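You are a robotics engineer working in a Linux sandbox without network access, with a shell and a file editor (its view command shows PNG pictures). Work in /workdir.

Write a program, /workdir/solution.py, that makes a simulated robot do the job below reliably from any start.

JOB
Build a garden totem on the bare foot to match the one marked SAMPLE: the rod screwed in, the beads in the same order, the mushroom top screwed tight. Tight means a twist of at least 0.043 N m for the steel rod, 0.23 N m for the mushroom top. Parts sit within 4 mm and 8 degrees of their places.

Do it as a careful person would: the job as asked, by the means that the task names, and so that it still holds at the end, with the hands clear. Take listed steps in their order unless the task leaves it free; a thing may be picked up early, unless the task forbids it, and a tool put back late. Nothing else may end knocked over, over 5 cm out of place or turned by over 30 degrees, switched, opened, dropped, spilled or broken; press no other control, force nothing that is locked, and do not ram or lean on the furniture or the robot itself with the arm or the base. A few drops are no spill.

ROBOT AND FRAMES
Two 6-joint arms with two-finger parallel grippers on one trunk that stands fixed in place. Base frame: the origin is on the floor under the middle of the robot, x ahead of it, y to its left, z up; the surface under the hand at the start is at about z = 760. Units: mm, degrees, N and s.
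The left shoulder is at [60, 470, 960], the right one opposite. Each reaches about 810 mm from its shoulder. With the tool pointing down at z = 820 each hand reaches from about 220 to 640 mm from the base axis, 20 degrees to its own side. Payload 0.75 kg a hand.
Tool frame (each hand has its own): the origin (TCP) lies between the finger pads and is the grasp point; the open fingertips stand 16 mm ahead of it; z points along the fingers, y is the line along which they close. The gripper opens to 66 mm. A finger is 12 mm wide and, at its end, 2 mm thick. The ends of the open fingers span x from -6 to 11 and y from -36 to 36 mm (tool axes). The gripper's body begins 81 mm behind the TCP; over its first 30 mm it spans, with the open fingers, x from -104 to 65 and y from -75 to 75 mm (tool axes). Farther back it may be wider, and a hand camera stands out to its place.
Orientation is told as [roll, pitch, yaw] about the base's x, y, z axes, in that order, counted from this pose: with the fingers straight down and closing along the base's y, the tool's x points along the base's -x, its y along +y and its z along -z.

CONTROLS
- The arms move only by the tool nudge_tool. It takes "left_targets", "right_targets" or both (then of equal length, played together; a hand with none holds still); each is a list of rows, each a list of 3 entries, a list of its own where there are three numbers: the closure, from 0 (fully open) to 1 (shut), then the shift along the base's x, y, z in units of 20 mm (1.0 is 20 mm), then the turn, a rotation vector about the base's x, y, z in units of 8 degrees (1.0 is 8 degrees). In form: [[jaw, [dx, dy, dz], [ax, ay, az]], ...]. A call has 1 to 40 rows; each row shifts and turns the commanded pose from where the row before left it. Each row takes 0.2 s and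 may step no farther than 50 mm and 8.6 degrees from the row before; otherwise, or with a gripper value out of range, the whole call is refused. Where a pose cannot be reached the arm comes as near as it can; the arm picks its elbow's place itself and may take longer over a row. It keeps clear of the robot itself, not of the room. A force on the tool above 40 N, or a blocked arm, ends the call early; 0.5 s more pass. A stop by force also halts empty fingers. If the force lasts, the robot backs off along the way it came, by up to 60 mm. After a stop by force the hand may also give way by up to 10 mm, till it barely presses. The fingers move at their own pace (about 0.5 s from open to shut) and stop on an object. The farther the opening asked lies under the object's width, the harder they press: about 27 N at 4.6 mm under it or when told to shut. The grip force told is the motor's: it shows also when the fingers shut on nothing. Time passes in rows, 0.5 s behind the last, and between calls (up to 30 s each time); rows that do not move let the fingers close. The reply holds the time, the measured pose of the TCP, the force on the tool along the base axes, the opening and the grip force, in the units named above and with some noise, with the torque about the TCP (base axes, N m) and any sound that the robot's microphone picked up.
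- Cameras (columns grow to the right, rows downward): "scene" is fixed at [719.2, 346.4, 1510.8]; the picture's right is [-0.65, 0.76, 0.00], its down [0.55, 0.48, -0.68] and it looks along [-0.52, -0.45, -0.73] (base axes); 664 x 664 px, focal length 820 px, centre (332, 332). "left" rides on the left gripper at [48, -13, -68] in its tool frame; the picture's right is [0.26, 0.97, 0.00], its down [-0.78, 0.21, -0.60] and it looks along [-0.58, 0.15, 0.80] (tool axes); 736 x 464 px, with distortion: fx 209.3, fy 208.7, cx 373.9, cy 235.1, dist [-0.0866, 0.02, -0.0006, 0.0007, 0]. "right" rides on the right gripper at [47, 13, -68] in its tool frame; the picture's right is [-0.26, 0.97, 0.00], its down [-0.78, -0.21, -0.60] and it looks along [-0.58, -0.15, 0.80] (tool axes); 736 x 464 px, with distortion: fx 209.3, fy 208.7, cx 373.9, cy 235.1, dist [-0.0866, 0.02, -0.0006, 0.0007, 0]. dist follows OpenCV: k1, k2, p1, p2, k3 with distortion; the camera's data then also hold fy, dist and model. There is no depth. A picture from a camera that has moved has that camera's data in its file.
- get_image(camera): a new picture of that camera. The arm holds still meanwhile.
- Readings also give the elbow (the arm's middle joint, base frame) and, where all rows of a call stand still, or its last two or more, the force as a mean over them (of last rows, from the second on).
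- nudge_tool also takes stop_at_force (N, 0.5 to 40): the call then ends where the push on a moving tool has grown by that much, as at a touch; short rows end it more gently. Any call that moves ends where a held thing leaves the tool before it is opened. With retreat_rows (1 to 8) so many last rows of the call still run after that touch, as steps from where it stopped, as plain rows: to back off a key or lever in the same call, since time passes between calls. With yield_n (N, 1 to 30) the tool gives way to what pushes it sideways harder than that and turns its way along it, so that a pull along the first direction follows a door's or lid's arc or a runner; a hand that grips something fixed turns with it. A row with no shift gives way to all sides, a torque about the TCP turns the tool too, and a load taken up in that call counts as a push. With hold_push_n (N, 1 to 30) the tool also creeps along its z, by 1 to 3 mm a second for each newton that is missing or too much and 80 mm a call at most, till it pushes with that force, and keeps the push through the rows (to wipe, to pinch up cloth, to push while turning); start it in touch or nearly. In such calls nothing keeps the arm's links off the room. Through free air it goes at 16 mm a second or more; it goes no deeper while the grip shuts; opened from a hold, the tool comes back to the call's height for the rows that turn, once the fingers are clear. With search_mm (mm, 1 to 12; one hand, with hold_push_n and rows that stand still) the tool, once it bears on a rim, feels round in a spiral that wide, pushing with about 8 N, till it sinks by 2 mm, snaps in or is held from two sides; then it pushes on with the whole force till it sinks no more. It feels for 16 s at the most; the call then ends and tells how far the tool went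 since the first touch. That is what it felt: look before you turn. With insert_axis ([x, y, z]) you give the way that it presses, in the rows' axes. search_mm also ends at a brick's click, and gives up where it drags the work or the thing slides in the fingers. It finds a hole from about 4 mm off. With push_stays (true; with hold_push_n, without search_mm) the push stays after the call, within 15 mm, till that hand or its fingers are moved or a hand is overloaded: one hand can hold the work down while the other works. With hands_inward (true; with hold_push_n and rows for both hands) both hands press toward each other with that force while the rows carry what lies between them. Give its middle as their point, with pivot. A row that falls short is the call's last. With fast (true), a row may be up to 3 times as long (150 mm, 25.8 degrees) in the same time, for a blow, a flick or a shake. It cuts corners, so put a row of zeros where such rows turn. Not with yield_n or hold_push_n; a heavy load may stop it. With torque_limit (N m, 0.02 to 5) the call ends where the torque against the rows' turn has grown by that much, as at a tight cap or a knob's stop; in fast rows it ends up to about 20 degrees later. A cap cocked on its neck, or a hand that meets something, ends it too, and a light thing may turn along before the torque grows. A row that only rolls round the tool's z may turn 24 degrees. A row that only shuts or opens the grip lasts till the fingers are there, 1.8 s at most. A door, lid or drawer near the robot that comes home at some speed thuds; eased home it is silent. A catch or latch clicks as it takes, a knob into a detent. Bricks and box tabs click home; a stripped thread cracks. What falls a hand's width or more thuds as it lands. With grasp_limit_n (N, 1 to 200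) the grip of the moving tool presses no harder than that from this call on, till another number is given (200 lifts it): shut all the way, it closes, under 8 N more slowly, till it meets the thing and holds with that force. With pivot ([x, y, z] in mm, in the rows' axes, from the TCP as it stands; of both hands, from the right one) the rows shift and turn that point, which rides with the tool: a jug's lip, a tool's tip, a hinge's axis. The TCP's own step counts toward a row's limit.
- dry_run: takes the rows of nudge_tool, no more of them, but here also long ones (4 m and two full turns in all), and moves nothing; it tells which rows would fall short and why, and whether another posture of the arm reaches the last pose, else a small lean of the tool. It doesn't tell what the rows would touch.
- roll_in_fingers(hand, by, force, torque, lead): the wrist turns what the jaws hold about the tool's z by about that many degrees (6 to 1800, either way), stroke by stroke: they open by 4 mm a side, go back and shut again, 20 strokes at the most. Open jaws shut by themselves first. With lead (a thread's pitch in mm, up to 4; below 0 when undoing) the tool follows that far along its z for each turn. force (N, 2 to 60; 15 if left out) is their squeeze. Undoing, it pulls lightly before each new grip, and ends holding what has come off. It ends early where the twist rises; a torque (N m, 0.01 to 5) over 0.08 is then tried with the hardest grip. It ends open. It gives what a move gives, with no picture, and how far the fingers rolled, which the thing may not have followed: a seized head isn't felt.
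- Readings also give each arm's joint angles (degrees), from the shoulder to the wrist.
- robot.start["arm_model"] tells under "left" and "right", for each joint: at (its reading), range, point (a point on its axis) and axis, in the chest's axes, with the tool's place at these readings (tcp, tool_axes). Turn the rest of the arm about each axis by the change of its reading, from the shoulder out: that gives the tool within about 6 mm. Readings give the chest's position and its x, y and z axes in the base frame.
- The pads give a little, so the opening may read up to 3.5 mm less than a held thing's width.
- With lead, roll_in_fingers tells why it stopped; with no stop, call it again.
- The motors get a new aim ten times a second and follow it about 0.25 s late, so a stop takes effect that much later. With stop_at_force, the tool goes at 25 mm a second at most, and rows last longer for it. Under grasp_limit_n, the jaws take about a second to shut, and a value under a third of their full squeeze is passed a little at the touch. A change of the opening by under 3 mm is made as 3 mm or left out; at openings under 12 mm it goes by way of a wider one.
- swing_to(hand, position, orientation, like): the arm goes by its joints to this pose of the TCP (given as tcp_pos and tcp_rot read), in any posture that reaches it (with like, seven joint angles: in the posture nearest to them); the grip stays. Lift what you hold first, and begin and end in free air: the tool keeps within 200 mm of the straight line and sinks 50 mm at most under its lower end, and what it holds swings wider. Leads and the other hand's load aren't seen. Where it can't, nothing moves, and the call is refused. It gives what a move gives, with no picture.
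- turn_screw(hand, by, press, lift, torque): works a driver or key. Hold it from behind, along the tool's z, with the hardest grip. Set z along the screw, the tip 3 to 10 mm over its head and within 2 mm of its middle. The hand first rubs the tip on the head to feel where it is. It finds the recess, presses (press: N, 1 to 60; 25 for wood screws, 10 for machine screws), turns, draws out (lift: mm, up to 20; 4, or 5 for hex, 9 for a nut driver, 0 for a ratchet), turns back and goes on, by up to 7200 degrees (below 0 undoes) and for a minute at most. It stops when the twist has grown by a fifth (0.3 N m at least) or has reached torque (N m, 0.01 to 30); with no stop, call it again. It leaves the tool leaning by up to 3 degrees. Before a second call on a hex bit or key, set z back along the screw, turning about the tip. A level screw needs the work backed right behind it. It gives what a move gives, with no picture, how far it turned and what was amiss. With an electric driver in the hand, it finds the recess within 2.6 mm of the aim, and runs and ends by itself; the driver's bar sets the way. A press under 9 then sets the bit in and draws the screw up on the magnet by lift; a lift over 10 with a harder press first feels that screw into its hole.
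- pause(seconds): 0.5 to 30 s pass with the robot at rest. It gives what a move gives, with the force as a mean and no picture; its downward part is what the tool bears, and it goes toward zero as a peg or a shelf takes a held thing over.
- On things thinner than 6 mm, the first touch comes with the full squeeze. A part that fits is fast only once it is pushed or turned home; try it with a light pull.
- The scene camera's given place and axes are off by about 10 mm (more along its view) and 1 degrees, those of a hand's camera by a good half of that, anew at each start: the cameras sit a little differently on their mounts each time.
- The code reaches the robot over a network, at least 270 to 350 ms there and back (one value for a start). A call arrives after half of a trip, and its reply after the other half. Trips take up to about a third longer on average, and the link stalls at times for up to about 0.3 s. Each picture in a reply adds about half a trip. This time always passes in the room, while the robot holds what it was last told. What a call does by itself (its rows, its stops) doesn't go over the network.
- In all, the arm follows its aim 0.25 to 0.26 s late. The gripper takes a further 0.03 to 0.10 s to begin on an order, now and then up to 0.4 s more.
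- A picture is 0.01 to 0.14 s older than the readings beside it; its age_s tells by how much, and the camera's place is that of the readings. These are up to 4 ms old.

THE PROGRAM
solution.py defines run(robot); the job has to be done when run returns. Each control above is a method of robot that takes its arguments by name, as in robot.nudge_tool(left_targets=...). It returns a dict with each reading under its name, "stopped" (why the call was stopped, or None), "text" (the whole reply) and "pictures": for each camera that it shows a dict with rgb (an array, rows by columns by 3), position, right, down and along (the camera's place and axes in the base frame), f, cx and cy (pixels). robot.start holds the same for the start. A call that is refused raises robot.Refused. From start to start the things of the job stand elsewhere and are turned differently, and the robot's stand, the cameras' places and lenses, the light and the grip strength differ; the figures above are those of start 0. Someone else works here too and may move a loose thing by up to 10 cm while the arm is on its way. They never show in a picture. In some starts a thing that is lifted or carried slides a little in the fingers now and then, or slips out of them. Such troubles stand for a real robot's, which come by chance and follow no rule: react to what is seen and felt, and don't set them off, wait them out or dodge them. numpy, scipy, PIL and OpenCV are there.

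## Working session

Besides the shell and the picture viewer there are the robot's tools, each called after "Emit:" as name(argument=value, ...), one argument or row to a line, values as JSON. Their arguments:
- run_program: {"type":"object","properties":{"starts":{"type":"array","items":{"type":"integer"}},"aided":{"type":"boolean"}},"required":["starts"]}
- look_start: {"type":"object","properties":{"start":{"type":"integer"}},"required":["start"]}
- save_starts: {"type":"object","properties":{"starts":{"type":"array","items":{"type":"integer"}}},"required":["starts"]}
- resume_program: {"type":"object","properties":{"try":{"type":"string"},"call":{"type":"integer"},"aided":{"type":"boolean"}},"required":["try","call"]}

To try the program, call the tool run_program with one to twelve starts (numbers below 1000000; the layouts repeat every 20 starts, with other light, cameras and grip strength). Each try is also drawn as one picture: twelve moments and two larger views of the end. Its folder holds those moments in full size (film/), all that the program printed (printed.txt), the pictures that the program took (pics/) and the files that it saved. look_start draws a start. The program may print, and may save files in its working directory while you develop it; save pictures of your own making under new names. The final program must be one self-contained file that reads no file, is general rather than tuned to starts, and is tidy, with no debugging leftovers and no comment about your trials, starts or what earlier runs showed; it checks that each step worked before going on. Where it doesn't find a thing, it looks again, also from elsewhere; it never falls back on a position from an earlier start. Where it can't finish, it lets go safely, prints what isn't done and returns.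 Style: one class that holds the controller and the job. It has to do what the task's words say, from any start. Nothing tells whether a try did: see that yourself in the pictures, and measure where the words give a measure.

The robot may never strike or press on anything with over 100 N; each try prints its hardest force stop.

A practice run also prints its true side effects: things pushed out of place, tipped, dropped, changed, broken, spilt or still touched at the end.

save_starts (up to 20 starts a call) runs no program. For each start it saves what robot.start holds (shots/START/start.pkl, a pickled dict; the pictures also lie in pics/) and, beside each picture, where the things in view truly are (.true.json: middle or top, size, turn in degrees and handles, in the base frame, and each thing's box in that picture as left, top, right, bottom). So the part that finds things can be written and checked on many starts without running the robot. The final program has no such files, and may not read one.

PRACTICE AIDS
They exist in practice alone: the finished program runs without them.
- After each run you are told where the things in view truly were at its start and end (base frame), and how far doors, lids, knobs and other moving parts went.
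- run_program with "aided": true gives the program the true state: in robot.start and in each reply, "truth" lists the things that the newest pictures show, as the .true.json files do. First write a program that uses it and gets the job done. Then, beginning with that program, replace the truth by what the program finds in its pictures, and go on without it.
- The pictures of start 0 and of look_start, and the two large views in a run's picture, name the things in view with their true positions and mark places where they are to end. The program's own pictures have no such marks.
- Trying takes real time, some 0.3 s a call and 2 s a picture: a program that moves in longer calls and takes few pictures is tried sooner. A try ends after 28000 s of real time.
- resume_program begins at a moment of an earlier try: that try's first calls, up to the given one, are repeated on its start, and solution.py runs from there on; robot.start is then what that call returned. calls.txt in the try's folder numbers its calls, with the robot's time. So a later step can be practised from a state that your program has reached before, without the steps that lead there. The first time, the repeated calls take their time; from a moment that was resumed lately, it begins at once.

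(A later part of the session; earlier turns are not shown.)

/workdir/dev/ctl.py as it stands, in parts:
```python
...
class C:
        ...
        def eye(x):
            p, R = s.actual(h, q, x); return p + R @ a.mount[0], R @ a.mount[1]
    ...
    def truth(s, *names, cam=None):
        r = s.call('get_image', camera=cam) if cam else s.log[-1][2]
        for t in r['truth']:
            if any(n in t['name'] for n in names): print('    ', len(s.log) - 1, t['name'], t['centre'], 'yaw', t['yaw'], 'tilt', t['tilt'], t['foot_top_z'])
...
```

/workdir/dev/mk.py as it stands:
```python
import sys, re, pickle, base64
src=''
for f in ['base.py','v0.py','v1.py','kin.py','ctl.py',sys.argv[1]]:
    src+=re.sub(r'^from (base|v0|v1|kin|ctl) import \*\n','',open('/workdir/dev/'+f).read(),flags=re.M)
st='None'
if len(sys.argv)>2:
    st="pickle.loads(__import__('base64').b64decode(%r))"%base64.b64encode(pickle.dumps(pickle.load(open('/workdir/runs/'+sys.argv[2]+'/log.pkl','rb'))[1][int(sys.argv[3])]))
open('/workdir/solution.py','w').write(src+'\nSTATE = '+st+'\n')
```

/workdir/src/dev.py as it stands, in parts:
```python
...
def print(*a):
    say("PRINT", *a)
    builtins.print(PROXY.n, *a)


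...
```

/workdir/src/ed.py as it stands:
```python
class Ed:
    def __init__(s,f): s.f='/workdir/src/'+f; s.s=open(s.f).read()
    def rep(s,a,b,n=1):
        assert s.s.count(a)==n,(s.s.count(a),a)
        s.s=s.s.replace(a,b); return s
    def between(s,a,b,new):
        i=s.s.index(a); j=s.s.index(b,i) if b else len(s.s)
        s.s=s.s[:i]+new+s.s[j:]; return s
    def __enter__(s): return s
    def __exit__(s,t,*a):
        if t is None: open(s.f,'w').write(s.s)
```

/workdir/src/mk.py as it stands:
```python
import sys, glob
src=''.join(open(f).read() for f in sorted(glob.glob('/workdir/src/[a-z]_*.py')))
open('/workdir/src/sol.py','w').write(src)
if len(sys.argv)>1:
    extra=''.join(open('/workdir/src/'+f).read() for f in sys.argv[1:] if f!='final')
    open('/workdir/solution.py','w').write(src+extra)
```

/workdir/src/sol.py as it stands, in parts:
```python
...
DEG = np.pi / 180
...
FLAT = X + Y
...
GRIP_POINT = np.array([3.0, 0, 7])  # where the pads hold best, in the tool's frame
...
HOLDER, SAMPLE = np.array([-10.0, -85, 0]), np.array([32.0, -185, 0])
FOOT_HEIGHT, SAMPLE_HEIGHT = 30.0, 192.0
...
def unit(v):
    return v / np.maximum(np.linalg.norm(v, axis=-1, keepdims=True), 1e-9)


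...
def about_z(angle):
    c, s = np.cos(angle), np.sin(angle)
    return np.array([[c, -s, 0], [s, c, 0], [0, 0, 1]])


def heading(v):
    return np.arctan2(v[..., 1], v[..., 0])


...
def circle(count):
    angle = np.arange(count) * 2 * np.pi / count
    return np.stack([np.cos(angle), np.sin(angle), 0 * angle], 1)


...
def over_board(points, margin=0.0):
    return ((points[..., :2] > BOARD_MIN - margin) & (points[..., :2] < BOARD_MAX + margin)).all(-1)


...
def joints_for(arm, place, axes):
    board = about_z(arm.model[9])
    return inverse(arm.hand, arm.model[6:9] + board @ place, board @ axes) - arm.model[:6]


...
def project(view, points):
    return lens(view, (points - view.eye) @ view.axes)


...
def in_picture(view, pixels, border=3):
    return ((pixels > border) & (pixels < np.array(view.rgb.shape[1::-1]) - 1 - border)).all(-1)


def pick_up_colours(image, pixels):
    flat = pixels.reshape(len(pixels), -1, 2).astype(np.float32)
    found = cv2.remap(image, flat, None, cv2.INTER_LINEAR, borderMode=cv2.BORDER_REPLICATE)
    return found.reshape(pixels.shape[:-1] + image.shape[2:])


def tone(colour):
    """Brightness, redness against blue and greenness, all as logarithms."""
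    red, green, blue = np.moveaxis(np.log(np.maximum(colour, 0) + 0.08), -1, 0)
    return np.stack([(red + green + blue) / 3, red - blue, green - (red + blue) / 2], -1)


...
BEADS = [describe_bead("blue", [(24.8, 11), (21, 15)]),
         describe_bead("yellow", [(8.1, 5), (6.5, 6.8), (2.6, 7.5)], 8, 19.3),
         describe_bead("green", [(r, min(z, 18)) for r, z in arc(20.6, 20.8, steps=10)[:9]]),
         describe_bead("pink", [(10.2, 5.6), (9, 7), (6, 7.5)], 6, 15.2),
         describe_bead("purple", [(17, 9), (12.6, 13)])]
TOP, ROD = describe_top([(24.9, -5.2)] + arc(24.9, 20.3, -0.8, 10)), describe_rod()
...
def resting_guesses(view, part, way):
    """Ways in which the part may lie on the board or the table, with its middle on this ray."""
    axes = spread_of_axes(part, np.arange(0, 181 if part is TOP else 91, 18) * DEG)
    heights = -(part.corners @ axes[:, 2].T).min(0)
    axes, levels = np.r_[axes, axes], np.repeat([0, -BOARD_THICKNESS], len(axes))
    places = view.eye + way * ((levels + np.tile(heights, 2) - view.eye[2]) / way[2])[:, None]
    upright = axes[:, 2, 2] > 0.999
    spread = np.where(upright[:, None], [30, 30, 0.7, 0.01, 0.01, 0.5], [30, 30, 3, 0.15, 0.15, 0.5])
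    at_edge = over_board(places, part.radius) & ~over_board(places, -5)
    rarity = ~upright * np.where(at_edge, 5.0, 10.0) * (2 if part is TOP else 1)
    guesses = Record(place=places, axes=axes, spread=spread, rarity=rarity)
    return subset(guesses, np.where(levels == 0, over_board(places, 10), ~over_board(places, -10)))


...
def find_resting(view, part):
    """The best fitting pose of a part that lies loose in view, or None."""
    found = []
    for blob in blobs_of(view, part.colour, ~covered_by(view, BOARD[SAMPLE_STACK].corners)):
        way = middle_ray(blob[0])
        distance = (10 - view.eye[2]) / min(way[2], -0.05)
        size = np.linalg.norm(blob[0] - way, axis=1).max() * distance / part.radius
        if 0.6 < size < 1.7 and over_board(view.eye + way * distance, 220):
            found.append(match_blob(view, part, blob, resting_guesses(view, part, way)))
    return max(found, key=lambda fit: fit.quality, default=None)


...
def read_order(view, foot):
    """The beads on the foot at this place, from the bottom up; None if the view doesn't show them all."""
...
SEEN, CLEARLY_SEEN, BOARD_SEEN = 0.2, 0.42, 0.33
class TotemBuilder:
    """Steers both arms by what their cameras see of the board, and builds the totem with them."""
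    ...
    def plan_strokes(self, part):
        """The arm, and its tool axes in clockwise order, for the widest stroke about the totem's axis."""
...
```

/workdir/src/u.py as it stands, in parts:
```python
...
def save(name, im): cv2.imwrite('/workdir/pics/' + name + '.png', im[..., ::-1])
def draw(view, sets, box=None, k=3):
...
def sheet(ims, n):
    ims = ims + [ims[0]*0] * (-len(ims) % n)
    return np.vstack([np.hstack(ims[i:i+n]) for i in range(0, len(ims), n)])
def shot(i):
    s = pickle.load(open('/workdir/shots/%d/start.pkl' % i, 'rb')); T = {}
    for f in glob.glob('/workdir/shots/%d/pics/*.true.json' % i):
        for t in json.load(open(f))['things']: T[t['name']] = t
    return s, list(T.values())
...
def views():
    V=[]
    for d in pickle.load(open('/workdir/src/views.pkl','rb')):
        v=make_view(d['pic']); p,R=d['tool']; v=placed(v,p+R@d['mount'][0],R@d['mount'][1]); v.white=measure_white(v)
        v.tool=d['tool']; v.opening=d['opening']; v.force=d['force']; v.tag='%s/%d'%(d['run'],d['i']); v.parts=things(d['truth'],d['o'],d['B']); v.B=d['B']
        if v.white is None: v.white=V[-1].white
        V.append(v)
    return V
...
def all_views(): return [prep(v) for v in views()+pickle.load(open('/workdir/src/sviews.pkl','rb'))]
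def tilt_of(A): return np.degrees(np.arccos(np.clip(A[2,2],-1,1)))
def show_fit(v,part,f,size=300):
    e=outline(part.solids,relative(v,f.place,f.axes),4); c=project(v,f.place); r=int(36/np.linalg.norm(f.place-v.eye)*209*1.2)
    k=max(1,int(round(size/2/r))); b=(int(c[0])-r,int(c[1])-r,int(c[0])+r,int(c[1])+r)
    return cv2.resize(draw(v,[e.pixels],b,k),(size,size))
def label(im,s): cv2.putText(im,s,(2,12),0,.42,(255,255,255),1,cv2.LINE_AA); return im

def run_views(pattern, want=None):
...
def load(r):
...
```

```bash
cd /workdir/runs; awk '/STEP tighten_rod/,/STEP add blue/' 018_start0/log.txt | cut -c1-170; cd ../src; cat > t15.py <<'E'
from u import *
for k in (0,2,7):
  V,S=pickle.load(open('/workdir/runs/018_start%d/views.pkl'%k,'rb'))
  for n in S:
    st=pickle.loads(S[n]); print(k,n,*[a['trim'][1]/DEG for a in st['arms']])
E
python3 t15.py
```

```text
  44    71 == STEP tighten_rod
  47    76   look right q0.50 at [ -7.9  -7.8 207.3] dq [-0.   0.2 -0.3  2.7 -2.3  2.7] foot [0.3 0.2] cpu 0.4 | bl [0.6 0.1 0. ] t0/0 q0.69; gr [-0.2  0.  -0.1] t0/0 q0.
  47    76   sight view steel rod pose([ 0.3  0.2 95.5] z[0.0, 0.0, 1.0]) [0.7 0.7 4. ] -> pose([ 0.4  0.4 94.6] z[0.0, 0.0, 1.0] q0.64) | true [ 0.  0. 99.] t0 y-84
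  47    76   rise_over plan(right 239) steel rod -> 2.58 | true [ 0.  0. 99.] t0 y-84
  50    81   look right q0.61 at [ -2.    0.3 153.3] dq [-0.1  0.1 -0.3  2.9 -2.1  2.5] foot [0.5 0.4] cpu 0.4 | ye [ 0.1 -0.2 -0.5] t0/0 q0.54; gr [ 0.4 -0.6 -0.1] t0/0 
  52    86   look right q0.50 at [  3.   -3.8 152.2] dq [-0.3  0.1 -0.3  3.1 -2.   2.3] foot [0.3 0.4] cpu 0.3 | bl [0.5 0.1 0.1] t0/0 q0.72; ye [ 0.   0.1 -0.7] t0/0 q0.
  53    90   begin_strokes plan(right 239) 144.58 -> -0.01 
  57   100   stroke h144.6 f200 Tz 0.00 turn 241 [ 0.  1. 99.] t0 y35 foot [ 0.  1. 15.] t0 y-90 Fz [10.7 12.1  0. ]
  61   110   stroke h143.8 f200 Tz 0.01 turn 240 [ 0.  0. 98.] t0 y155 foot [ 0.  0. 15.] t0 y-91 Fz [8.7 9.9 0.8]
  65   119   stroke h142.9 f200 Tz 0.02 turn 240 [ 0.  0. 97.] t0 y-85 foot [ 0.  0. 15.] t0 y-91 Fz [12.5 13.7  1.8]
  69   129   stroke h142.1 f200 Tz 0.01 turn 239 [ 0.  0. 96.] t0 y36 foot [ 0.  0. 15.] t0 y-91 Fz [ 9.3 11.6  0.1]
  73   138   stroke h142.0 f200 Tz 0.01 turn 240 [ 0.  0. 95.] t0 y156 foot [ 0.  0. 15.] t0 y-91 Fz [12.6 14.4  1.2]
  76   145   look right q0.49 at [ -5.5  -7.9 205.9] dq [-0.2  0.2 -0.2  3.  -2.2  2.5] foot [0. 0.] cpu 0.4 | bl [0.5 0.3 0.1] t0/0 q0.60; gr [-0.2  0.1 -0.1] t0/0 q0.64
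  76   145   sight view steel rod pose([ 0.   0.  95.5] z[0.0, 0.0, 1.0]) [0.7 0.7 4. ] -> pose([ 0.2 -0.3 93.7] z[-0.0, -0.0, 1.0] q0.68) | true [ 0.  0. 95.] t0 y156
  76   145   rise_over plan(right 239) steel rod -> 1.72 | true [ 0.  0. 95.] t0 y156
  79   151   look right q0.62 at [ -4.9  -0.4 149.6] dq [-0.1  0.1 -0.3  3.  -2.   2.4] foot [0.3 0.2] cpu 0.4 | ye [-0.  -0.1 -0.5] t0/0 q0.55; gr [ 0.4 -0.4 -0.1] t0/0 
  81   155   look right q0.52 at [  0.5  -4.9 148. ] dq [-0.3  0.1 -0.4  3.1 -1.9  2.3] foot [0.  0.3] cpu 0.3 | bl [0.7 0.4 0.4] t0/0 q0.71; ye [-0.1 -0.1 -0.6] t0/0 q0.
  82   160   begin_strokes plan(right 239) 143.72 -> 0.00 
  89   173   stroke h143.7 f200 Tz 0.01 turn 241 [ 0.  0. 94.] t0 y-85 foot [ 0.  0. 15.] t0 y-91 Fz [13.7 15.1 -0.2]
  96   186   stroke h142.9 f200 Tz -0.01 turn 241 [ 0.  0. 94.] t0 y34 foot [ 0.  0. 15.] t0 y-91 Fz [11.4 14.1  2.5]
 103   199   stroke h142.1 f200 Tz 0.00 turn 240 [ 0.  0. 93.] t0 y154 foot [ 0.  0. 15.] t0 y-91 Fz [11.5 12.7  0.6]
 110   213   stroke h142.0 f200 Tz 0.03 turn 240 [ 0.  0. 92.] t0 y-86 foot [ 0.  0. 15.] t0 y-91 Fz [ 5.5  6.3 -1.6]
 113   220   look right q0.49 at [ -6.9  -8.2 201.8] dq [-0.2  0.2 -0.3  3.  -2.1  2.5] foot [-0.2 -0.3] cpu 0.4 | bl [0.5 0.3 0.1] t0/0 q0.65; gr [-0.3  0.1 -0.1] t0/0 q
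 113   220   sight view steel rod pose([-0.2 -0.3 95.5] z[0.0, 0.0, 1.0]) [0.7 0.7 4. ] -> pose([ 0.2 -0.6 94. ] z[0.0, -0.0, 1.0] q0.57) | true [ 0.  0. 92.] t0 y-86
 113   220   rise_over plan(right 239) steel rod -> 1.99 | true [ 0.  0. 92.] t0 y-86
 116   225   look right q0.62 at [ -5.3  -2.4 143.8] dq [-0.1  0.1 -0.3  3.  -2.   2.4] foot [ 0. -0.] cpu 0.4 | ye [-0.  -0.1 -0.5] t0/0 q0.54; gr [ 0.2 -0.  -0.1] t0/0 
 118   230   look right q0.53 at [  1.   -7.  142.3] dq [-0.3  0.1 -0.3  3.1 -1.8  2.3] foot [-0.2  0. ] cpu 0.3 | bl [0.5 0.2 0.3] t0/0 q0.68; ye [-0.  -0.1 -0.6] t0/0 q
 119   234   begin_strokes plan(right 239) 143.99 -> 0.02 
 126   247   stroke h144.0 f200 Tz 0.01 turn 26 [ 0.  0. 92.] t0 y-112 foot [ 0.  0. 15.] t0 y-91 Fz [11.  13.4 -2.1]
 133   260   stroke h143.2 f200 Tz 0.06 turn 1 [ 0.  0. 92.] t0 y-113 foot [ 0.  0. 15.] t0 y-91 Fz [11.6 14.8 -0.6]
 140   274   stroke h142.3 f200 Tz 0.01 turn -1 [ 0.  0. 92.] t0 y-112 foot [ 0.  0. 15.] t0 y-91 Fz [12.3 15.4 -1.4]
 147   287   stroke h142.0 f200 Tz 0.12 turn 1 [ 0.  0. 92.] t0 y-113 foot [ 0.  0. 15.] t0 y-91 Fz [10.4 12.4  1. ]
 154   300   stroke h142.0 f200 Tz 0.09 turn 0 [ 0.  0. 92.] t0 y-113 foot [ 0.  0. 15.] t0 y-91 Fz [13.4 15.  -1.5]
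 157   307   look right q0.51 at [ -9.9 -10.5 193.9] dq [-0.2  0.2 -0.3  3.  -2.1  2.5] foot [-0.1 -0.1] cpu 0.5 | bl [0.5 0.2 0.1] t0/0 q0.61; gr [-0.3  0.  -0.1] t0/0 q
 157   307   sight view steel rod pose([-0.1 -0.1 95.5] z[0.0, 0.0, 1.0]) [0.7 0.7 4. ] -> pose([-0.3 -0.5 91.7] z[-0.0, -0.0, 1.0] q0.66) | true [ 0.  0. 92.] t0 y-113
 157   307   rise_over plan(right 239) steel rod -> 0.00 | true [ 0.  0. 92.] t0 y-113
 160   313   look right q0.61 at [ -5.8  -4.  135.4] dq [-0.1  0.1 -0.3  3.1 -2.   2.4] foot [0.2 0.3] cpu 0.5 | ye [-0.2 -0.2 -0.6] t0/0 q0.49; gr [ 0.3 -0.3 -0.1] t0/0 
 162   318   look right q0.51 at [ -1.4  -7.4 133.1] dq [-0.3  0.1 -0.3  3.2 -1.9  2.2] foot [-0.1  0.2] cpu 0.4 | bl [0.6 0.2 0.4] t0/0 q0.73; ye [-0.1 -0.1 -0.6] t0/0 q
 163   322   begin_strokes plan(right 239) 142.00 -> 0.03 
 170   335   stroke h142.0 f200 Tz 0.02 turn -1 [-1. -1. 92.] t0 y-112 foot [-1. -1. 15.] t0 y-90 Fz [13.3 14.9 -0.7]
 177   349   stroke h142.0 f200 Tz 0.12 turn 0 [-1. -1. 92.] t0 y-112 foot [-1. -1. 15.] t0 y-90 Fz [12.9 14.5 -1.3]
 177   349 == STEP add blue bead
0 0 [0. 0. 0. 0. 0. 0.] [0. 0. 0. 0. 0. 0.]
0 6 [-0.    0.   -0.02 -0.   -0.01 -0.01] [ 0.   -0.    0.   -0.01  0.    0.01]
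0 11 [ 0.01 -0.04 -0.03 -0.    0.01 -0.03] [ 0.    0.01 -0.02 -0.01  0.04  0.01]
0 44 [ 0.01 -0.04 -0.03 -0.    0.01 -0.03] [-0.02 -0.04  0.04 -0.01  0.05 -0.02]
0 177 [ 0.01 -0.04 -0.03 -0.    0.01 -0.03] [-0.02 -0.43 -1.02 -0.08 -1.36  0.05]
0 207 [-0.05 -0.09 -0.13 -0.   -0.04 -0.07] [-0.07 -0.48 -1.07 -0.13 -1.41  0.1 ]
0 233 [-0.12 -0.03 -0.17 -0.03 -0.07 -0.1 ] [-0.07 -0.48 -1.07 -0.13 -1.41  0.1 ]
0 272 [-0.09 -0.06 -0.16 -0.04 -0.04 -0.1 ] [-0.03 -0.4  -1.02 -0.17 -1.5   0.  ]
0 300 [-0.09 -0.   -0.05  0.1   0.02  0.06] [-0.08 -0.43 -1.07 -0.22 -1.46  0.05]
0 328 [-0.12  0.01 -0.    0.13  0.05  0.06] [-0.08 -0.43 -1.07 -0.22 -1.46  0.05]
0 357 [-0.11  0.09 -0.02  0.19  0.12  0.13] [-0.08 -0.43 -1.07 -0.22 -1.46  0.05]
0 473 [-0.1   0.08  0.02  0.15  0.09  0.13] [-0.01 -0.24 -0.25  0.04 -0.64 -0.27]
2 0 [0. 0. 0. 0. 0. 0.] [0. 0. 0. 0. 0. 0.]
2 6 [-0.02 -0.01 -0.03  0.01  0.04 -0.01] [-0.   -0.01 -0.03 -0.03 -0.02  0.  ]
2 13 [-0.02 -0.01  0.   -0.01  0.13 -0.06] [-0.01 -0.05 -0.04 -0.04 -0.01 -0.03]
2 76 [-0.02  0.01 -0.06 -0.03  0.   -0.07] [-0.01 -0.05 -0.04 -0.04 -0.01 -0.03]
2 236 [-0.02 -0.07 -0.19 -0.03  0.05  0.09] [-0.01 -0.05 -0.04 -0.04 -0.01 -0.03]
2 260 [-0.04 -0.11 -0.01 -0.03  0.07  0.09] [-0.01 -0.05 -0.04 -0.04 -0.01 -0.03]
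2 284 [-0.05 -0.04  0.02 -0.03  0.04  0.08] [-0.01 -0.05 -0.04 -0.04 -0.01 -0.03]
2 310 [-0.11 -0.02  0.08 -0.05  0.08 -0.01] [-0.01 -0.05 -0.04 -0.04 -0.01 -0.03]
2 335 [-0.11  0.03 -0.01 -0.05 -0.04 -0.03] [-0.01 -0.05 -0.04 -0.04 -0.01 -0.03]
2 364 [-0.06  0.03 -0.16 -0.08 -0.24 -0.04] [-0.01 -0.05 -0.04 -0.04 -0.01 -0.03]
2 387 [-0.05 -0.01 -0.1  -0.08 -0.19 -0.09] [-0.01 -0.05 -0.04 -0.04 -0.01 -0.03]
2 456 [-0.05 -0.02 -0.09 -0.08 -0.19  0.02] [-0.01 -0.05 -0.04 -0.04 -0.01 -0.03]
7 0 [0. 0. 0. 0. 0. 0.] [0. 0. 0. 0. 0. 0.]
7 6 [-0.01  0.   -0.02  0.01 -0.01 -0.  ] [-0.01 -0.04 -0.01 -0.    0.    0.02]
7 21 [-0.03  0.01 -0.03  0.05  0.01  0.02] [ 0.01 -0.05 -0.04 -0.    0.03 -0.02]
7 53 [-0.04 -0.03 -0.07  0.11 -0.09  0.07] [ 0.01 -0.05 -0.04 -0.    0.03 -0.02]
7 168 [-0.07 -0.04  0.05  0.06  0.11 -0.09] [ 0.01 -0.05 -0.04 -0.    0.03 -0.02]
7 196 [-0.1  -0.07  0.09 -0.01  0.08 -0.1 ] [ 0.01 -0.05 -0.04 -0.    0.03 -0.02]
7 222 [-0.11 -0.08  0.09 -0.01 -0.01 -0.1 ] [ 0.01 -0.05 -0.04 -0.    0.03 -0.02]
7 253 [-0.05 -0.07  0.02  0.03  0.02 -0.06] [ 0.01 -0.05 -0.04 -0.    0.03 -0.02]
7 280 [-0.08 -0.12  0.01  0.08 -0.06 -0.01] [ 0.01 -0.05 -0.04 -0.    0.03 -0.02]
7 304 [-0.07 -0.07  0.03  0.08 -0.07  0.03] [ 0.01 -0.05 -0.04 -0.    0.03 -0.02]
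7 352 [-0.05 -0.15 -0.    0.11 -0.06  0.05] [ 0.01 -0.05 -0.04 -0.    0.03 -0.02]
7 430 [-0.08  0.1   0.42  0.01  0.21 -0.23] [ 0.01 -0.05 -0.04 -0.    0.03 -0.02]
```

```bash
cd /workdir/src; cat > t15.py <<'E'
from u import *
V,S=pickle.load(open('/workdir/runs/018_start0/views.pkl','rb'))
st=pickle.loads(S[44])
s,T=shot(0)
class Fake:
    Refused=ValueError; start=s
b=TotemBuilder(Fake())
for a,d in zip(b.arms,st.pop('arms')): vars(a).update(d)
vars(b).update(st); b.order=BEADS
plan=b.plan_strokes(ROD); arm=plan.arm
print(np.array([joints_for(arm,b.foot+Z*144-A@GRIP_POINT,A) for A in plan.sweep])/DEG)
for n in (44,177):
    st=pickle.loads(S[n]); a=st['arms'][1]; v=[v for v in V if v['n']<=n][-1]
    print(n,a['command']/DEG,a['seen']/DEG,v['n'])
E
python3 t15.py
```

```text
[[  49.66   48.26   40.59   -2.73   93.59 -122.27]
 [  49.7    48.65   39.87   -2.73   93.93 -102.23]
 [  49.7    49.07   39.08   -2.73   94.3   -82.23]
 [  49.66   49.47   38.32   -2.73   94.66  -62.27]
 [  49.59   49.81   37.68   -2.73   94.96  -42.34]
 [  49.5    50.03   37.26   -2.73   95.16  -22.43]
 [  49.4    50.11   37.11   -2.73   95.23   -2.53]
 [  49.29   50.03   37.26   -2.73   95.16   17.37]
 [  49.2    49.81   37.68   -2.73   94.96   37.27]
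 [  49.14   49.47   38.32   -2.73   94.66   57.21]
 [  49.1    49.07   39.08   -2.73   94.3    77.17]
 [  49.1    48.65   39.87   -2.73   93.93   97.17]
 [  49.13   48.27   40.59   -2.73   93.59  117.21]]
44 [49.42 28.63 62.12 -2.73 70.18 -2.28] [49.4  30.67 63.02 -2.6  70.   -2.39] 44
177 [  49.98   45.53   41.6    -3.08   92.95 -122.14] [ 49.22  45.19  49.93  -2.91  86.16 117.82] 162
```

```bash
cd /workdir/src; cat > p2.py <<'E'
from ed import Ed
with Ed('c_parts.py') as e:
    e.between('def read_order','def fit_rod','''def read_order(view, foot):
    """The beads on the foot at this place, from the bottom up; None if the view doesn't show them all."""
    front = np.array([about_z(angle) @ unit((view.eye - foot) * FLAT) for angle in np.linspace(-0.5, 0.5, 9)])
    paints = {colour: mask.astype(np.float32) for colour, mask in view.surely.items()}

    def shares(order):
        tops = FOOT_HEIGHT + np.cumsum([bead.height for bead in order])
        rims = [foot + Z * (top - bead.height / 2) + front * 0.9 * bead.radius for bead, top in zip(order, tops)]
        return [pick_up_colours(paints[bead.colour], project(view, rim)).mean() for bead, rim in zip(order, rims)]

    order = max(itertools.permutations(BEADS), key=lambda order: sum(shares(order)))
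    return list(order) if min(shares(order)) > 0.4 else None


''')
E
python3 p2.py; python3 mk.py; cat > t14.py <<'E'
from u import *
import sol
R=run_views('018*',lambda r:r.n<=21 and r.eye[2]>150 or r.n>420); ims=[]
for r in R:
    v=load(r)
    for foot in (SAMPLE,r.foot)[:1+(r.n>400)]:
        o=read_order(v,foot); front = np.array([about_z(angle) @ unit((v.eye - foot) * FLAT) for angle in np.linspace(-0.5, 0.5, 9)])
        sh=[pick_up_colours(v.surely[b.colour].astype(np.float32),project(v,foot+Z*z+front*.9*b.radius)).mean() for b,z in zip(BEADS,(45,67.5,93,118.5,139))]
        print(r.tag,(v.eye-foot).round(),o and ''.join(b.name[0] for b in o),np.array(sh))
E
python3 t14.py
```

```text
018/0:9 [-162.  -94.  230.] None [1.   1.   1.   0.86 0.  ]
018/0:11 [ -79. -168.  233.] None [0.92 1.   1.   0.89 0.  ]
018/0:14 [-105.   67.  246.] None [0.87 0.76 1.   0.65 0.06]
018/0:16 [-104.   66.  207.] None [0.14 0.91 1.   0.69 0.  ]
018/0:18 [-105.   65.  181.] None [0.29 1.   1.   0.22 0.  ]
018/0:473 [-86. 144. 286.] bygpp [0.46 0.89 0.56 0.44 1.  ]
018/0:473 [-54. -41. 286.] None [0.57 0.41 0.33 0.56 0.  ]
018/2:9 [-106.  162.  232.] None [0.7  0.94 1.   0.45 0.  ]
018/2:11 [-171.   76.  229.] None [0.3  1.   1.   0.69 0.  ]
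018/2:13 [ 10. 187. 229.] None [0.38 1.   1.   0.83 0.  ]
018/2:16 [-92. 148. 234.] None [0.69 0.97 1.   0.22 0.  ]
018/2:18 [-92. 148. 192.] None [0.99 0.78 0.16 0.33 0.  ]
018/2:20 [-92. 148. 167.] None [0.67 0.22 0.25 0.44 0.  ]
018/2:456 [-68. 206. 290.] None [0.36 0.4  0.33 0.33 0.  ]
018/2:456 [-36.  21. 290.] None [0.   0.78 0.   0.59 0.  ]
018/7:9 [-118.  144.  232.] None [0.42 1.   1.   0.69 0.  ]
018/7:11 [-150.  109.  230.] None [0.38 0.99 1.   0.62 0.  ]
018/7:13 [-79. 168. 233.] None [0.1  1.   1.   0.82 0.  ]
018/7:17 [-119.  143.  229.] None [0.57 1.   1.   0.72 0.  ]
018/7:19 [-151.  110.  230.] None [0.48 0.9  1.   0.77 0.  ]
018/7:21 [-78. 170. 230.] None [0.3 1.  1.  1.  0. ]
018/7:430 [-95. 229. 254.] None [0.97 1.   1.   0.46 0.  ]
018/7:430 [-63.  44. 254.] None [0.   0.05 0.   0.78 0.96]
```

```bash
cd /workdir/src; cat > t16.py <<'E'
from u import *
import sys
R=run_views(sys.argv[1],lambda r:'mushroom top' not in r.built and r.part!='mushroom top' and 'mushroom top' in r.truth); ims=[]; n=0
for r in R:
    t=Record(**r.truth['mushroom top'])
    if t.age: continue
    v=load(r); f=find_resting(v,TOP)
    if not f or f.quality<CLEARLY_SEEN: continue
    n+=1; bad=abs(tilt_of(f.axes)-t.tilt)>12 or np.linalg.norm(f.place-t.p)>8
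    if bad:
        s='%s d%d t%d/%d q%.2f'%(r.tag,np.linalg.norm(t.p-v.eye),tilt_of(f.axes),t.tilt,f.quality); print(s,f.place-t.p); ims.append(label(show_fit(v,TOP,f,200),s))
print(n,len(ims))
if ims: save('g1',sheet(ims[:18],6))
E
time python3 t16.py '018*'
```

```text
018/2:84 d210 t109/0 q0.67 [-4.96 -0.3   4.44]
018/2:123 d278 t52/0 q0.80 [ 0.65  1.18 -5.69]
018/2:128 d206 t53/0 q0.79 [-3.68 -0.04  3.59]
018/2:151 d208 t107/0 q0.62 [-5.06 -0.11  4.04]
018/2:181 d283 t50/0 q0.84 [ 0.3   1.36 -5.56]
018/2:186 d206 t90/0 q0.77 [-5.34 -0.46  4.95]
018/2:217 d207 t91/0 q0.74 [-5.45 -0.38  4.94]
018/2:249 d260 t56/0 q0.80 [ 0.96  1.65 -5.85]
018/2:260 d266 t55/0 q0.80 [ 1.08  1.8  -5.97]
018/2:273 d262 t52/0 q0.78 [ 1.19  2.03 -6.04]
018/2:321 d275 t51/0 q0.80 [ 0.89  1.89 -5.97]
67 11
real	0m18.436s
user	0m17.922s
sys	0m0.601s
```

```bash
cd /workdir/src; cat > t17.py <<'E'
from u import *
R=run_views('018*',lambda r:r.n==9); ims=[]
for r in R:
    v=load(r); c=project(v,SAMPLE+95*Z).astype(int); b=(c[0]-50,c[1]-90,c[0]+50,c[1]+90)
    front = np.array([about_z(angle) @ unit((v.eye - SAMPLE) * FLAT) for angle in np.linspace(-0.5, 0.5, 9)])
    P=[project(v,SAMPLE+Z*z+front*.9*bb.radius) for bb,z in zip(BEADS,(45,67.5,93,118.5,139))]
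    ims.append(draw(v,P,b,2))
    w=Record(rgb=v.rgb*0)
    for k,col in dict(blue=(0,0,255),yellow=(255,255,0),green=(0,255,0),pink=(255,150,200),purple=(130,0,200),red=(255,0,0)).items(): w.rgb[v.surely[k]]=col
    ims.append(draw(w,[],b,2))
    print(tone(pick_up_colours(v.rgb,P[4])/v.white)[4], tone(pick_up_colours(v.rgb,P[0])/v.white)[4])
save('g2',sheet(ims,6))
E
python3 t17.py
```

```text
[-0.37  0.41 -0.05] [-0.29 -0.3  -0.08]
[-0.19  0.52  0.05] [-0.4  -0.28 -0.09]
[-0.33  0.55  0.02] [-0.35 -0.18 -0.07]
```

View /workdir/pics/g2.png

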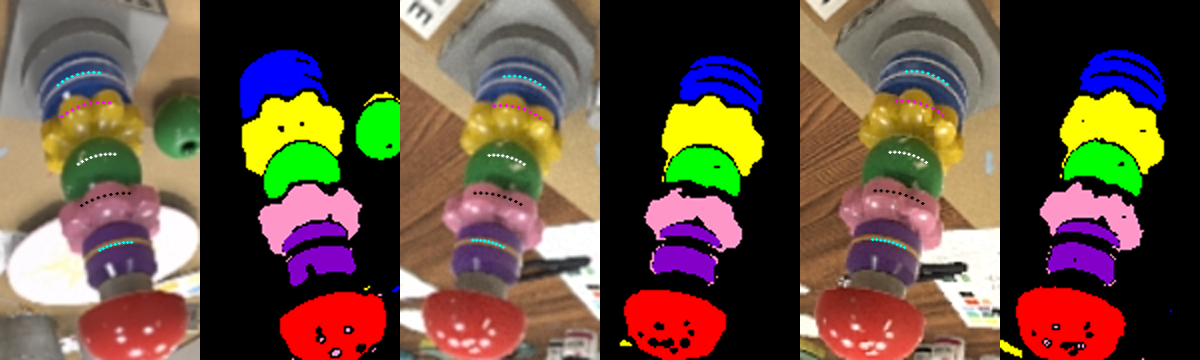

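View /workdir/pics/g1.png

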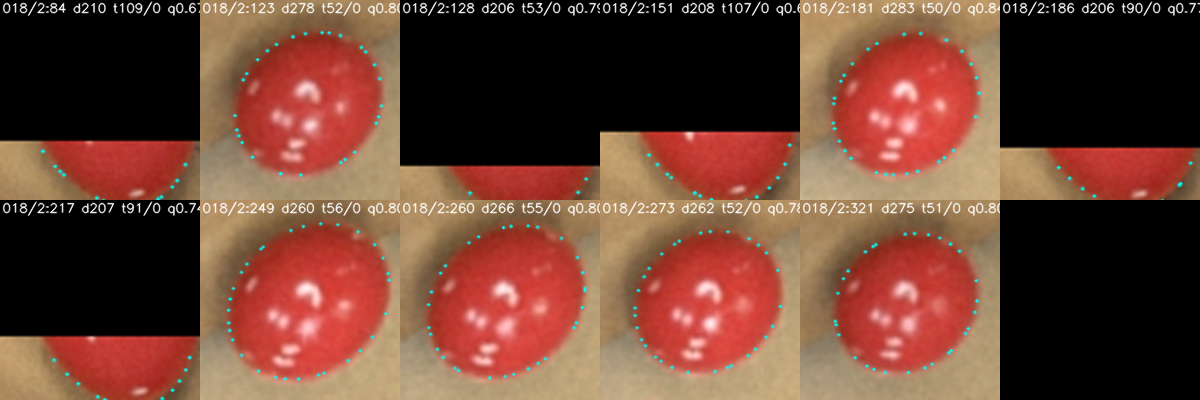

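```bash
cd /workdir/src; cat > p2.py <<'E'
from ed import Ed
with Ed('c_parts.py') as e:
    e.between('def read_order','def fit_rod','''def read_order(view, foot):
    """The beads on the foot at this place, from the bottom up; None if the view doesn't show them all."""
    front = (circle(48)[np.arange(-4, 5)] * 0.9 + np.linspace(-0.3, 0.4, 8)[:, None, None] * Z).reshape(-1, 3)
    front = front @ about_z(-heading(view.eye - foot))
    paints = {colour: mask.astype(np.float32) for colour, mask in view.surely.items()}

    def shares(order):
        tops = FOOT_HEIGHT + np.cumsum([bead.height for bead in order])
        bands = [foot + Z * (top - bead.height / 2) + front * (FLAT * bead.radius + Z * bead.height)
                 for bead, top in zip(order, tops)]
        return [pick_up_colours(paints[bead.colour], project(view, band)).mean() for bead, band in zip(order, bands)]

    order = max(itertools.permutations(BEADS), key=lambda order: sum(shares(order)))
    return list(order) if min(shares(order)) > 0.4 else None


''')
    e.rep('''        if 0.6 < size < 1.7 and over_board(view.eye + way * distance, 220):''','''        whole = in_picture(view, project(view, view.eye + 100 * blob[0])).all()
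        if whole and 0.6 < size < 1.7 and over_board(view.eye + way * distance, 220):''')
E
python3 p2.py; python3 mk.py; cat > t14.py <<'E'
from u import *
R=run_views('018*',lambda r:r.n<=21 and r.eye[2]>200); ims=[]
print([(o and ''.join(b.name[0] for b in o)) for r in R for o in [read_order(load(r),SAMPLE)]])
import sol
R=run_views('018_start2',lambda r:r.n in (123,249,365,366,367,368,369,370,371))
orig=sol.fit_part
def fp(view,part,g):
    f=orig(view,part,g); print('   ',f.place,'t%d q%.2f rar %d'%(tilt_of(f.axes),f.quality,g.rarity)); return f
sol.fit_part=fp
for r in R: print(r.tag,r.truth['mushroom top']['p']); find_resting(load(r),TOP)
E
python3 t14.py
```

```text
['bygpp', 'bygpp', 'bygpp', 'bygpp', 'bygpp', 'bygpp', 'bygpp', None, 'bygpp', 'bygpp', 'bygpp', 'bygpp', 'bygpp', 'bygpp']
018/2:123 [78. 83. 20.]
    [82.74 85.64  9.7 ] t0 q0.50 rar 0
    [78.45 83.61 19.17] t0 q0.70 rar 0
    [78.65 84.18 14.31] t52 q0.80 rar 10
    [80.95 84.33 13.6 ] t17 q0.77 rar 10
    [81.02 85.15 12.48] t15 q0.76 rar 10
018/2:249 [78. 82. 20.]
    [83.62 84.85  9.54] t0 q0.43 rar 0
    [78.56 83.13 19.1 ] t0 q0.72 rar 0
    [80.96 83.7  14.58] t13 q0.77 rar 10
    [78.96 83.65 14.15] t56 q0.80 rar 10
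    [81.51 84.87 12.79] t15 q0.68 rar 10
018/2:367 [78. 82. 20.]
    [78.09 83.3  19.05] t0 q0.70 rar 0
    [76.84 84.77 17.67] t47 q0.70 rar 10
    [77.06 83.75 17.61] t33 q0.70 rar 10
    [78.03 84.53 17.73] t34 q0.69 rar 10
    [77.97 83.73 18.57] t10 q0.72 rar 10
018/2:369 [78. 82. 20.]
    [78.29 83.33 19.26] t0 q0.60 rar 0
    [76.24 85.66 17.72] t67 q0.66 rar 10
    [76.24 85.31 17.44] t64 q0.63 rar 10
    [78.17 83.5  17.65] t22 q0.47 rar 10
    [77.55 85.08 16.99] t57 q0.50 rar 10
018/2:371 [78. 82. 20.]
    [78.42 83.28 19.1 ] t0 q0.54 rar 0
    [76.63 86.05 16.72] t86 q0.50 rar 10
    [78.56 83.09 17.99] t166 q0.32 rar 10
    [77.65 84.48 15.96] t111 q0.26 rar 10
    [78.13 85.01 20.86] t18 q0.26 rar 10
```

```bash
cd /workdir/src; cat t5.py; cat > p2.py <<'E'
from ed import Ed
with Ed('c_parts.py') as e:
    e.rep("rarity = ~upright * np.where(at_edge, 5.0, 10.0) * (2 if part is TOP else 1)","rarity = ~upright * (np.where(at_edge, 5.0, 10.0) + 20 * (part is TOP))")
E
python3 p2.py; python3 mk.py; cat > t18.py <<'E'
from u import *
import sol
V=[v for v in all_views() if 'top' in v.parts and v.parts['top'].tilt>5]
orig=sol.fit_part
def fp(view,part,g):
    f=orig(view,part,g); print('   ',f.place,'t%d q%.2f rar %d'%(tilt_of(f.axes),f.quality,g.rarity)); return f
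sol.fit_part=fp
for v in V:
    print(v.tag,v.parts['top']); f=find_resting(v,TOP); print(f and (tilt_of(f.axes),f.quality))
E
python3 t18.py;  python3 t16.py '018*'
```

```text
from u import *
import sys
V=all_views(); res=[]
for v in V:
    for k,part in K.items():
        t=v.parts.get(k); t0=time.time(); f=find_resting(v,part); dt=time.time()-t0
        if t is not None and t.p[2]>25: continue
        vis=t is not None and in_picture(v,project(v,t.p),30) and np.abs(project(v,t.p)-v.middle).max()<260 and cast([solid(c@v.tool[1].T+v.tool[0]) for c in finger_corners(v.opening,-60)]+BOARD[9:10],v.eye,unit(t.p-v.eye+box((-18,18),(-18,18),(0,))))[0].max()<0
        res.append((v,k,t,f,vis,dt))
print('time',np.mean([r[5] for r in res]),max(r[5] for r in res))
bad=[]
for k in K:
    for lo,hi in ((0,200),(200,500)):
        R=[r for r in res if r[1]==k and r[4] and lo<np.linalg.norm(r[2].p-r[0].eye)<hi]
        E=np.array([np.r_[r[3].place-r[2].p,tilt_of(r[3].axes)-r[2].tilt,r[3].quality] if r[3] else np.r_[999,999,999,99,0] for r in R])
        print(k,hi,len(R),'med abs',np.median(np.abs(E),0),'p90',np.percentile(np.abs(E),90,axis=0),'minq',np.percentile(E[:,4],10).round(2))
        bad+=[r for r,e in zip(R,E) if np.linalg.norm(e[:3])>(3 if hi==200 else 8) or abs(e[3])>(6 if hi==200 else 25)]
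fals=[r for r in res if not r[4] and r[3] and r[3].quality>.2 and (r[2] is None or np.linalg.norm(r[3].place-r[2].p)>20)]
print(len(bad),len(fals))
ims=[label(show_fit(r[0],K[r[1]],r[3] or Record(place=r[2].p,axes=np.eye(3)),220),'%s %s q%.2f t%d/%s e%d'%(r[0].tag[-8:],r[1][:2],r[3].quality if r[3] else -1,tilt_of(r[3].axes) if r[3] else 0,r[2].tilt if r[2] else '', np.linalg.norm(r[3].place-r[2].p) if r[3] and r[2] else -1)) for r in (bad+fals)[:48]]
if ims: save('a',sheet(ims,8))
015_start24/46 namespace(p=array([-14., -80., 192.]), tilt=40, yaw=-17.0)
None
015_start29/33 namespace(p=array([-12., -82., 185.]), tilt=40, yaw=7.0)
None
015_start32/33 namespace(p=array([-14., -79., 186.]), tilt=39, yaw=52.0)
None
015_start34/46 namespace(p=array([-15., -84., 184.]), tilt=40, yaw=155.0)
None
015_start37/33 namespace(p=array([-13., -81., 199.]), tilt=41, yaw=-167.0)
None
shot18l namespace(p=array([141., 181.,  11.]), tilt=131, yaw=-69.0)
    [145.7  176.66   9.51] t0 q0.21 rar 0
    [138.48 181.12  15.63] t84 q0.69 rar 30
    [139.33 180.69  14.68] t119 q0.62 rar 30
    [140.97 180.16  12.99] t49 q0.37 rar 30
    [141.88 177.73  12.25] t141 q0.42 rar 30
(np.float64(84.82880663270905), np.float64(0.693955849375212))
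shot18r namespace(p=array([141., 181.,  11.]), tilt=131, yaw=-69.0)
None
56 0
```

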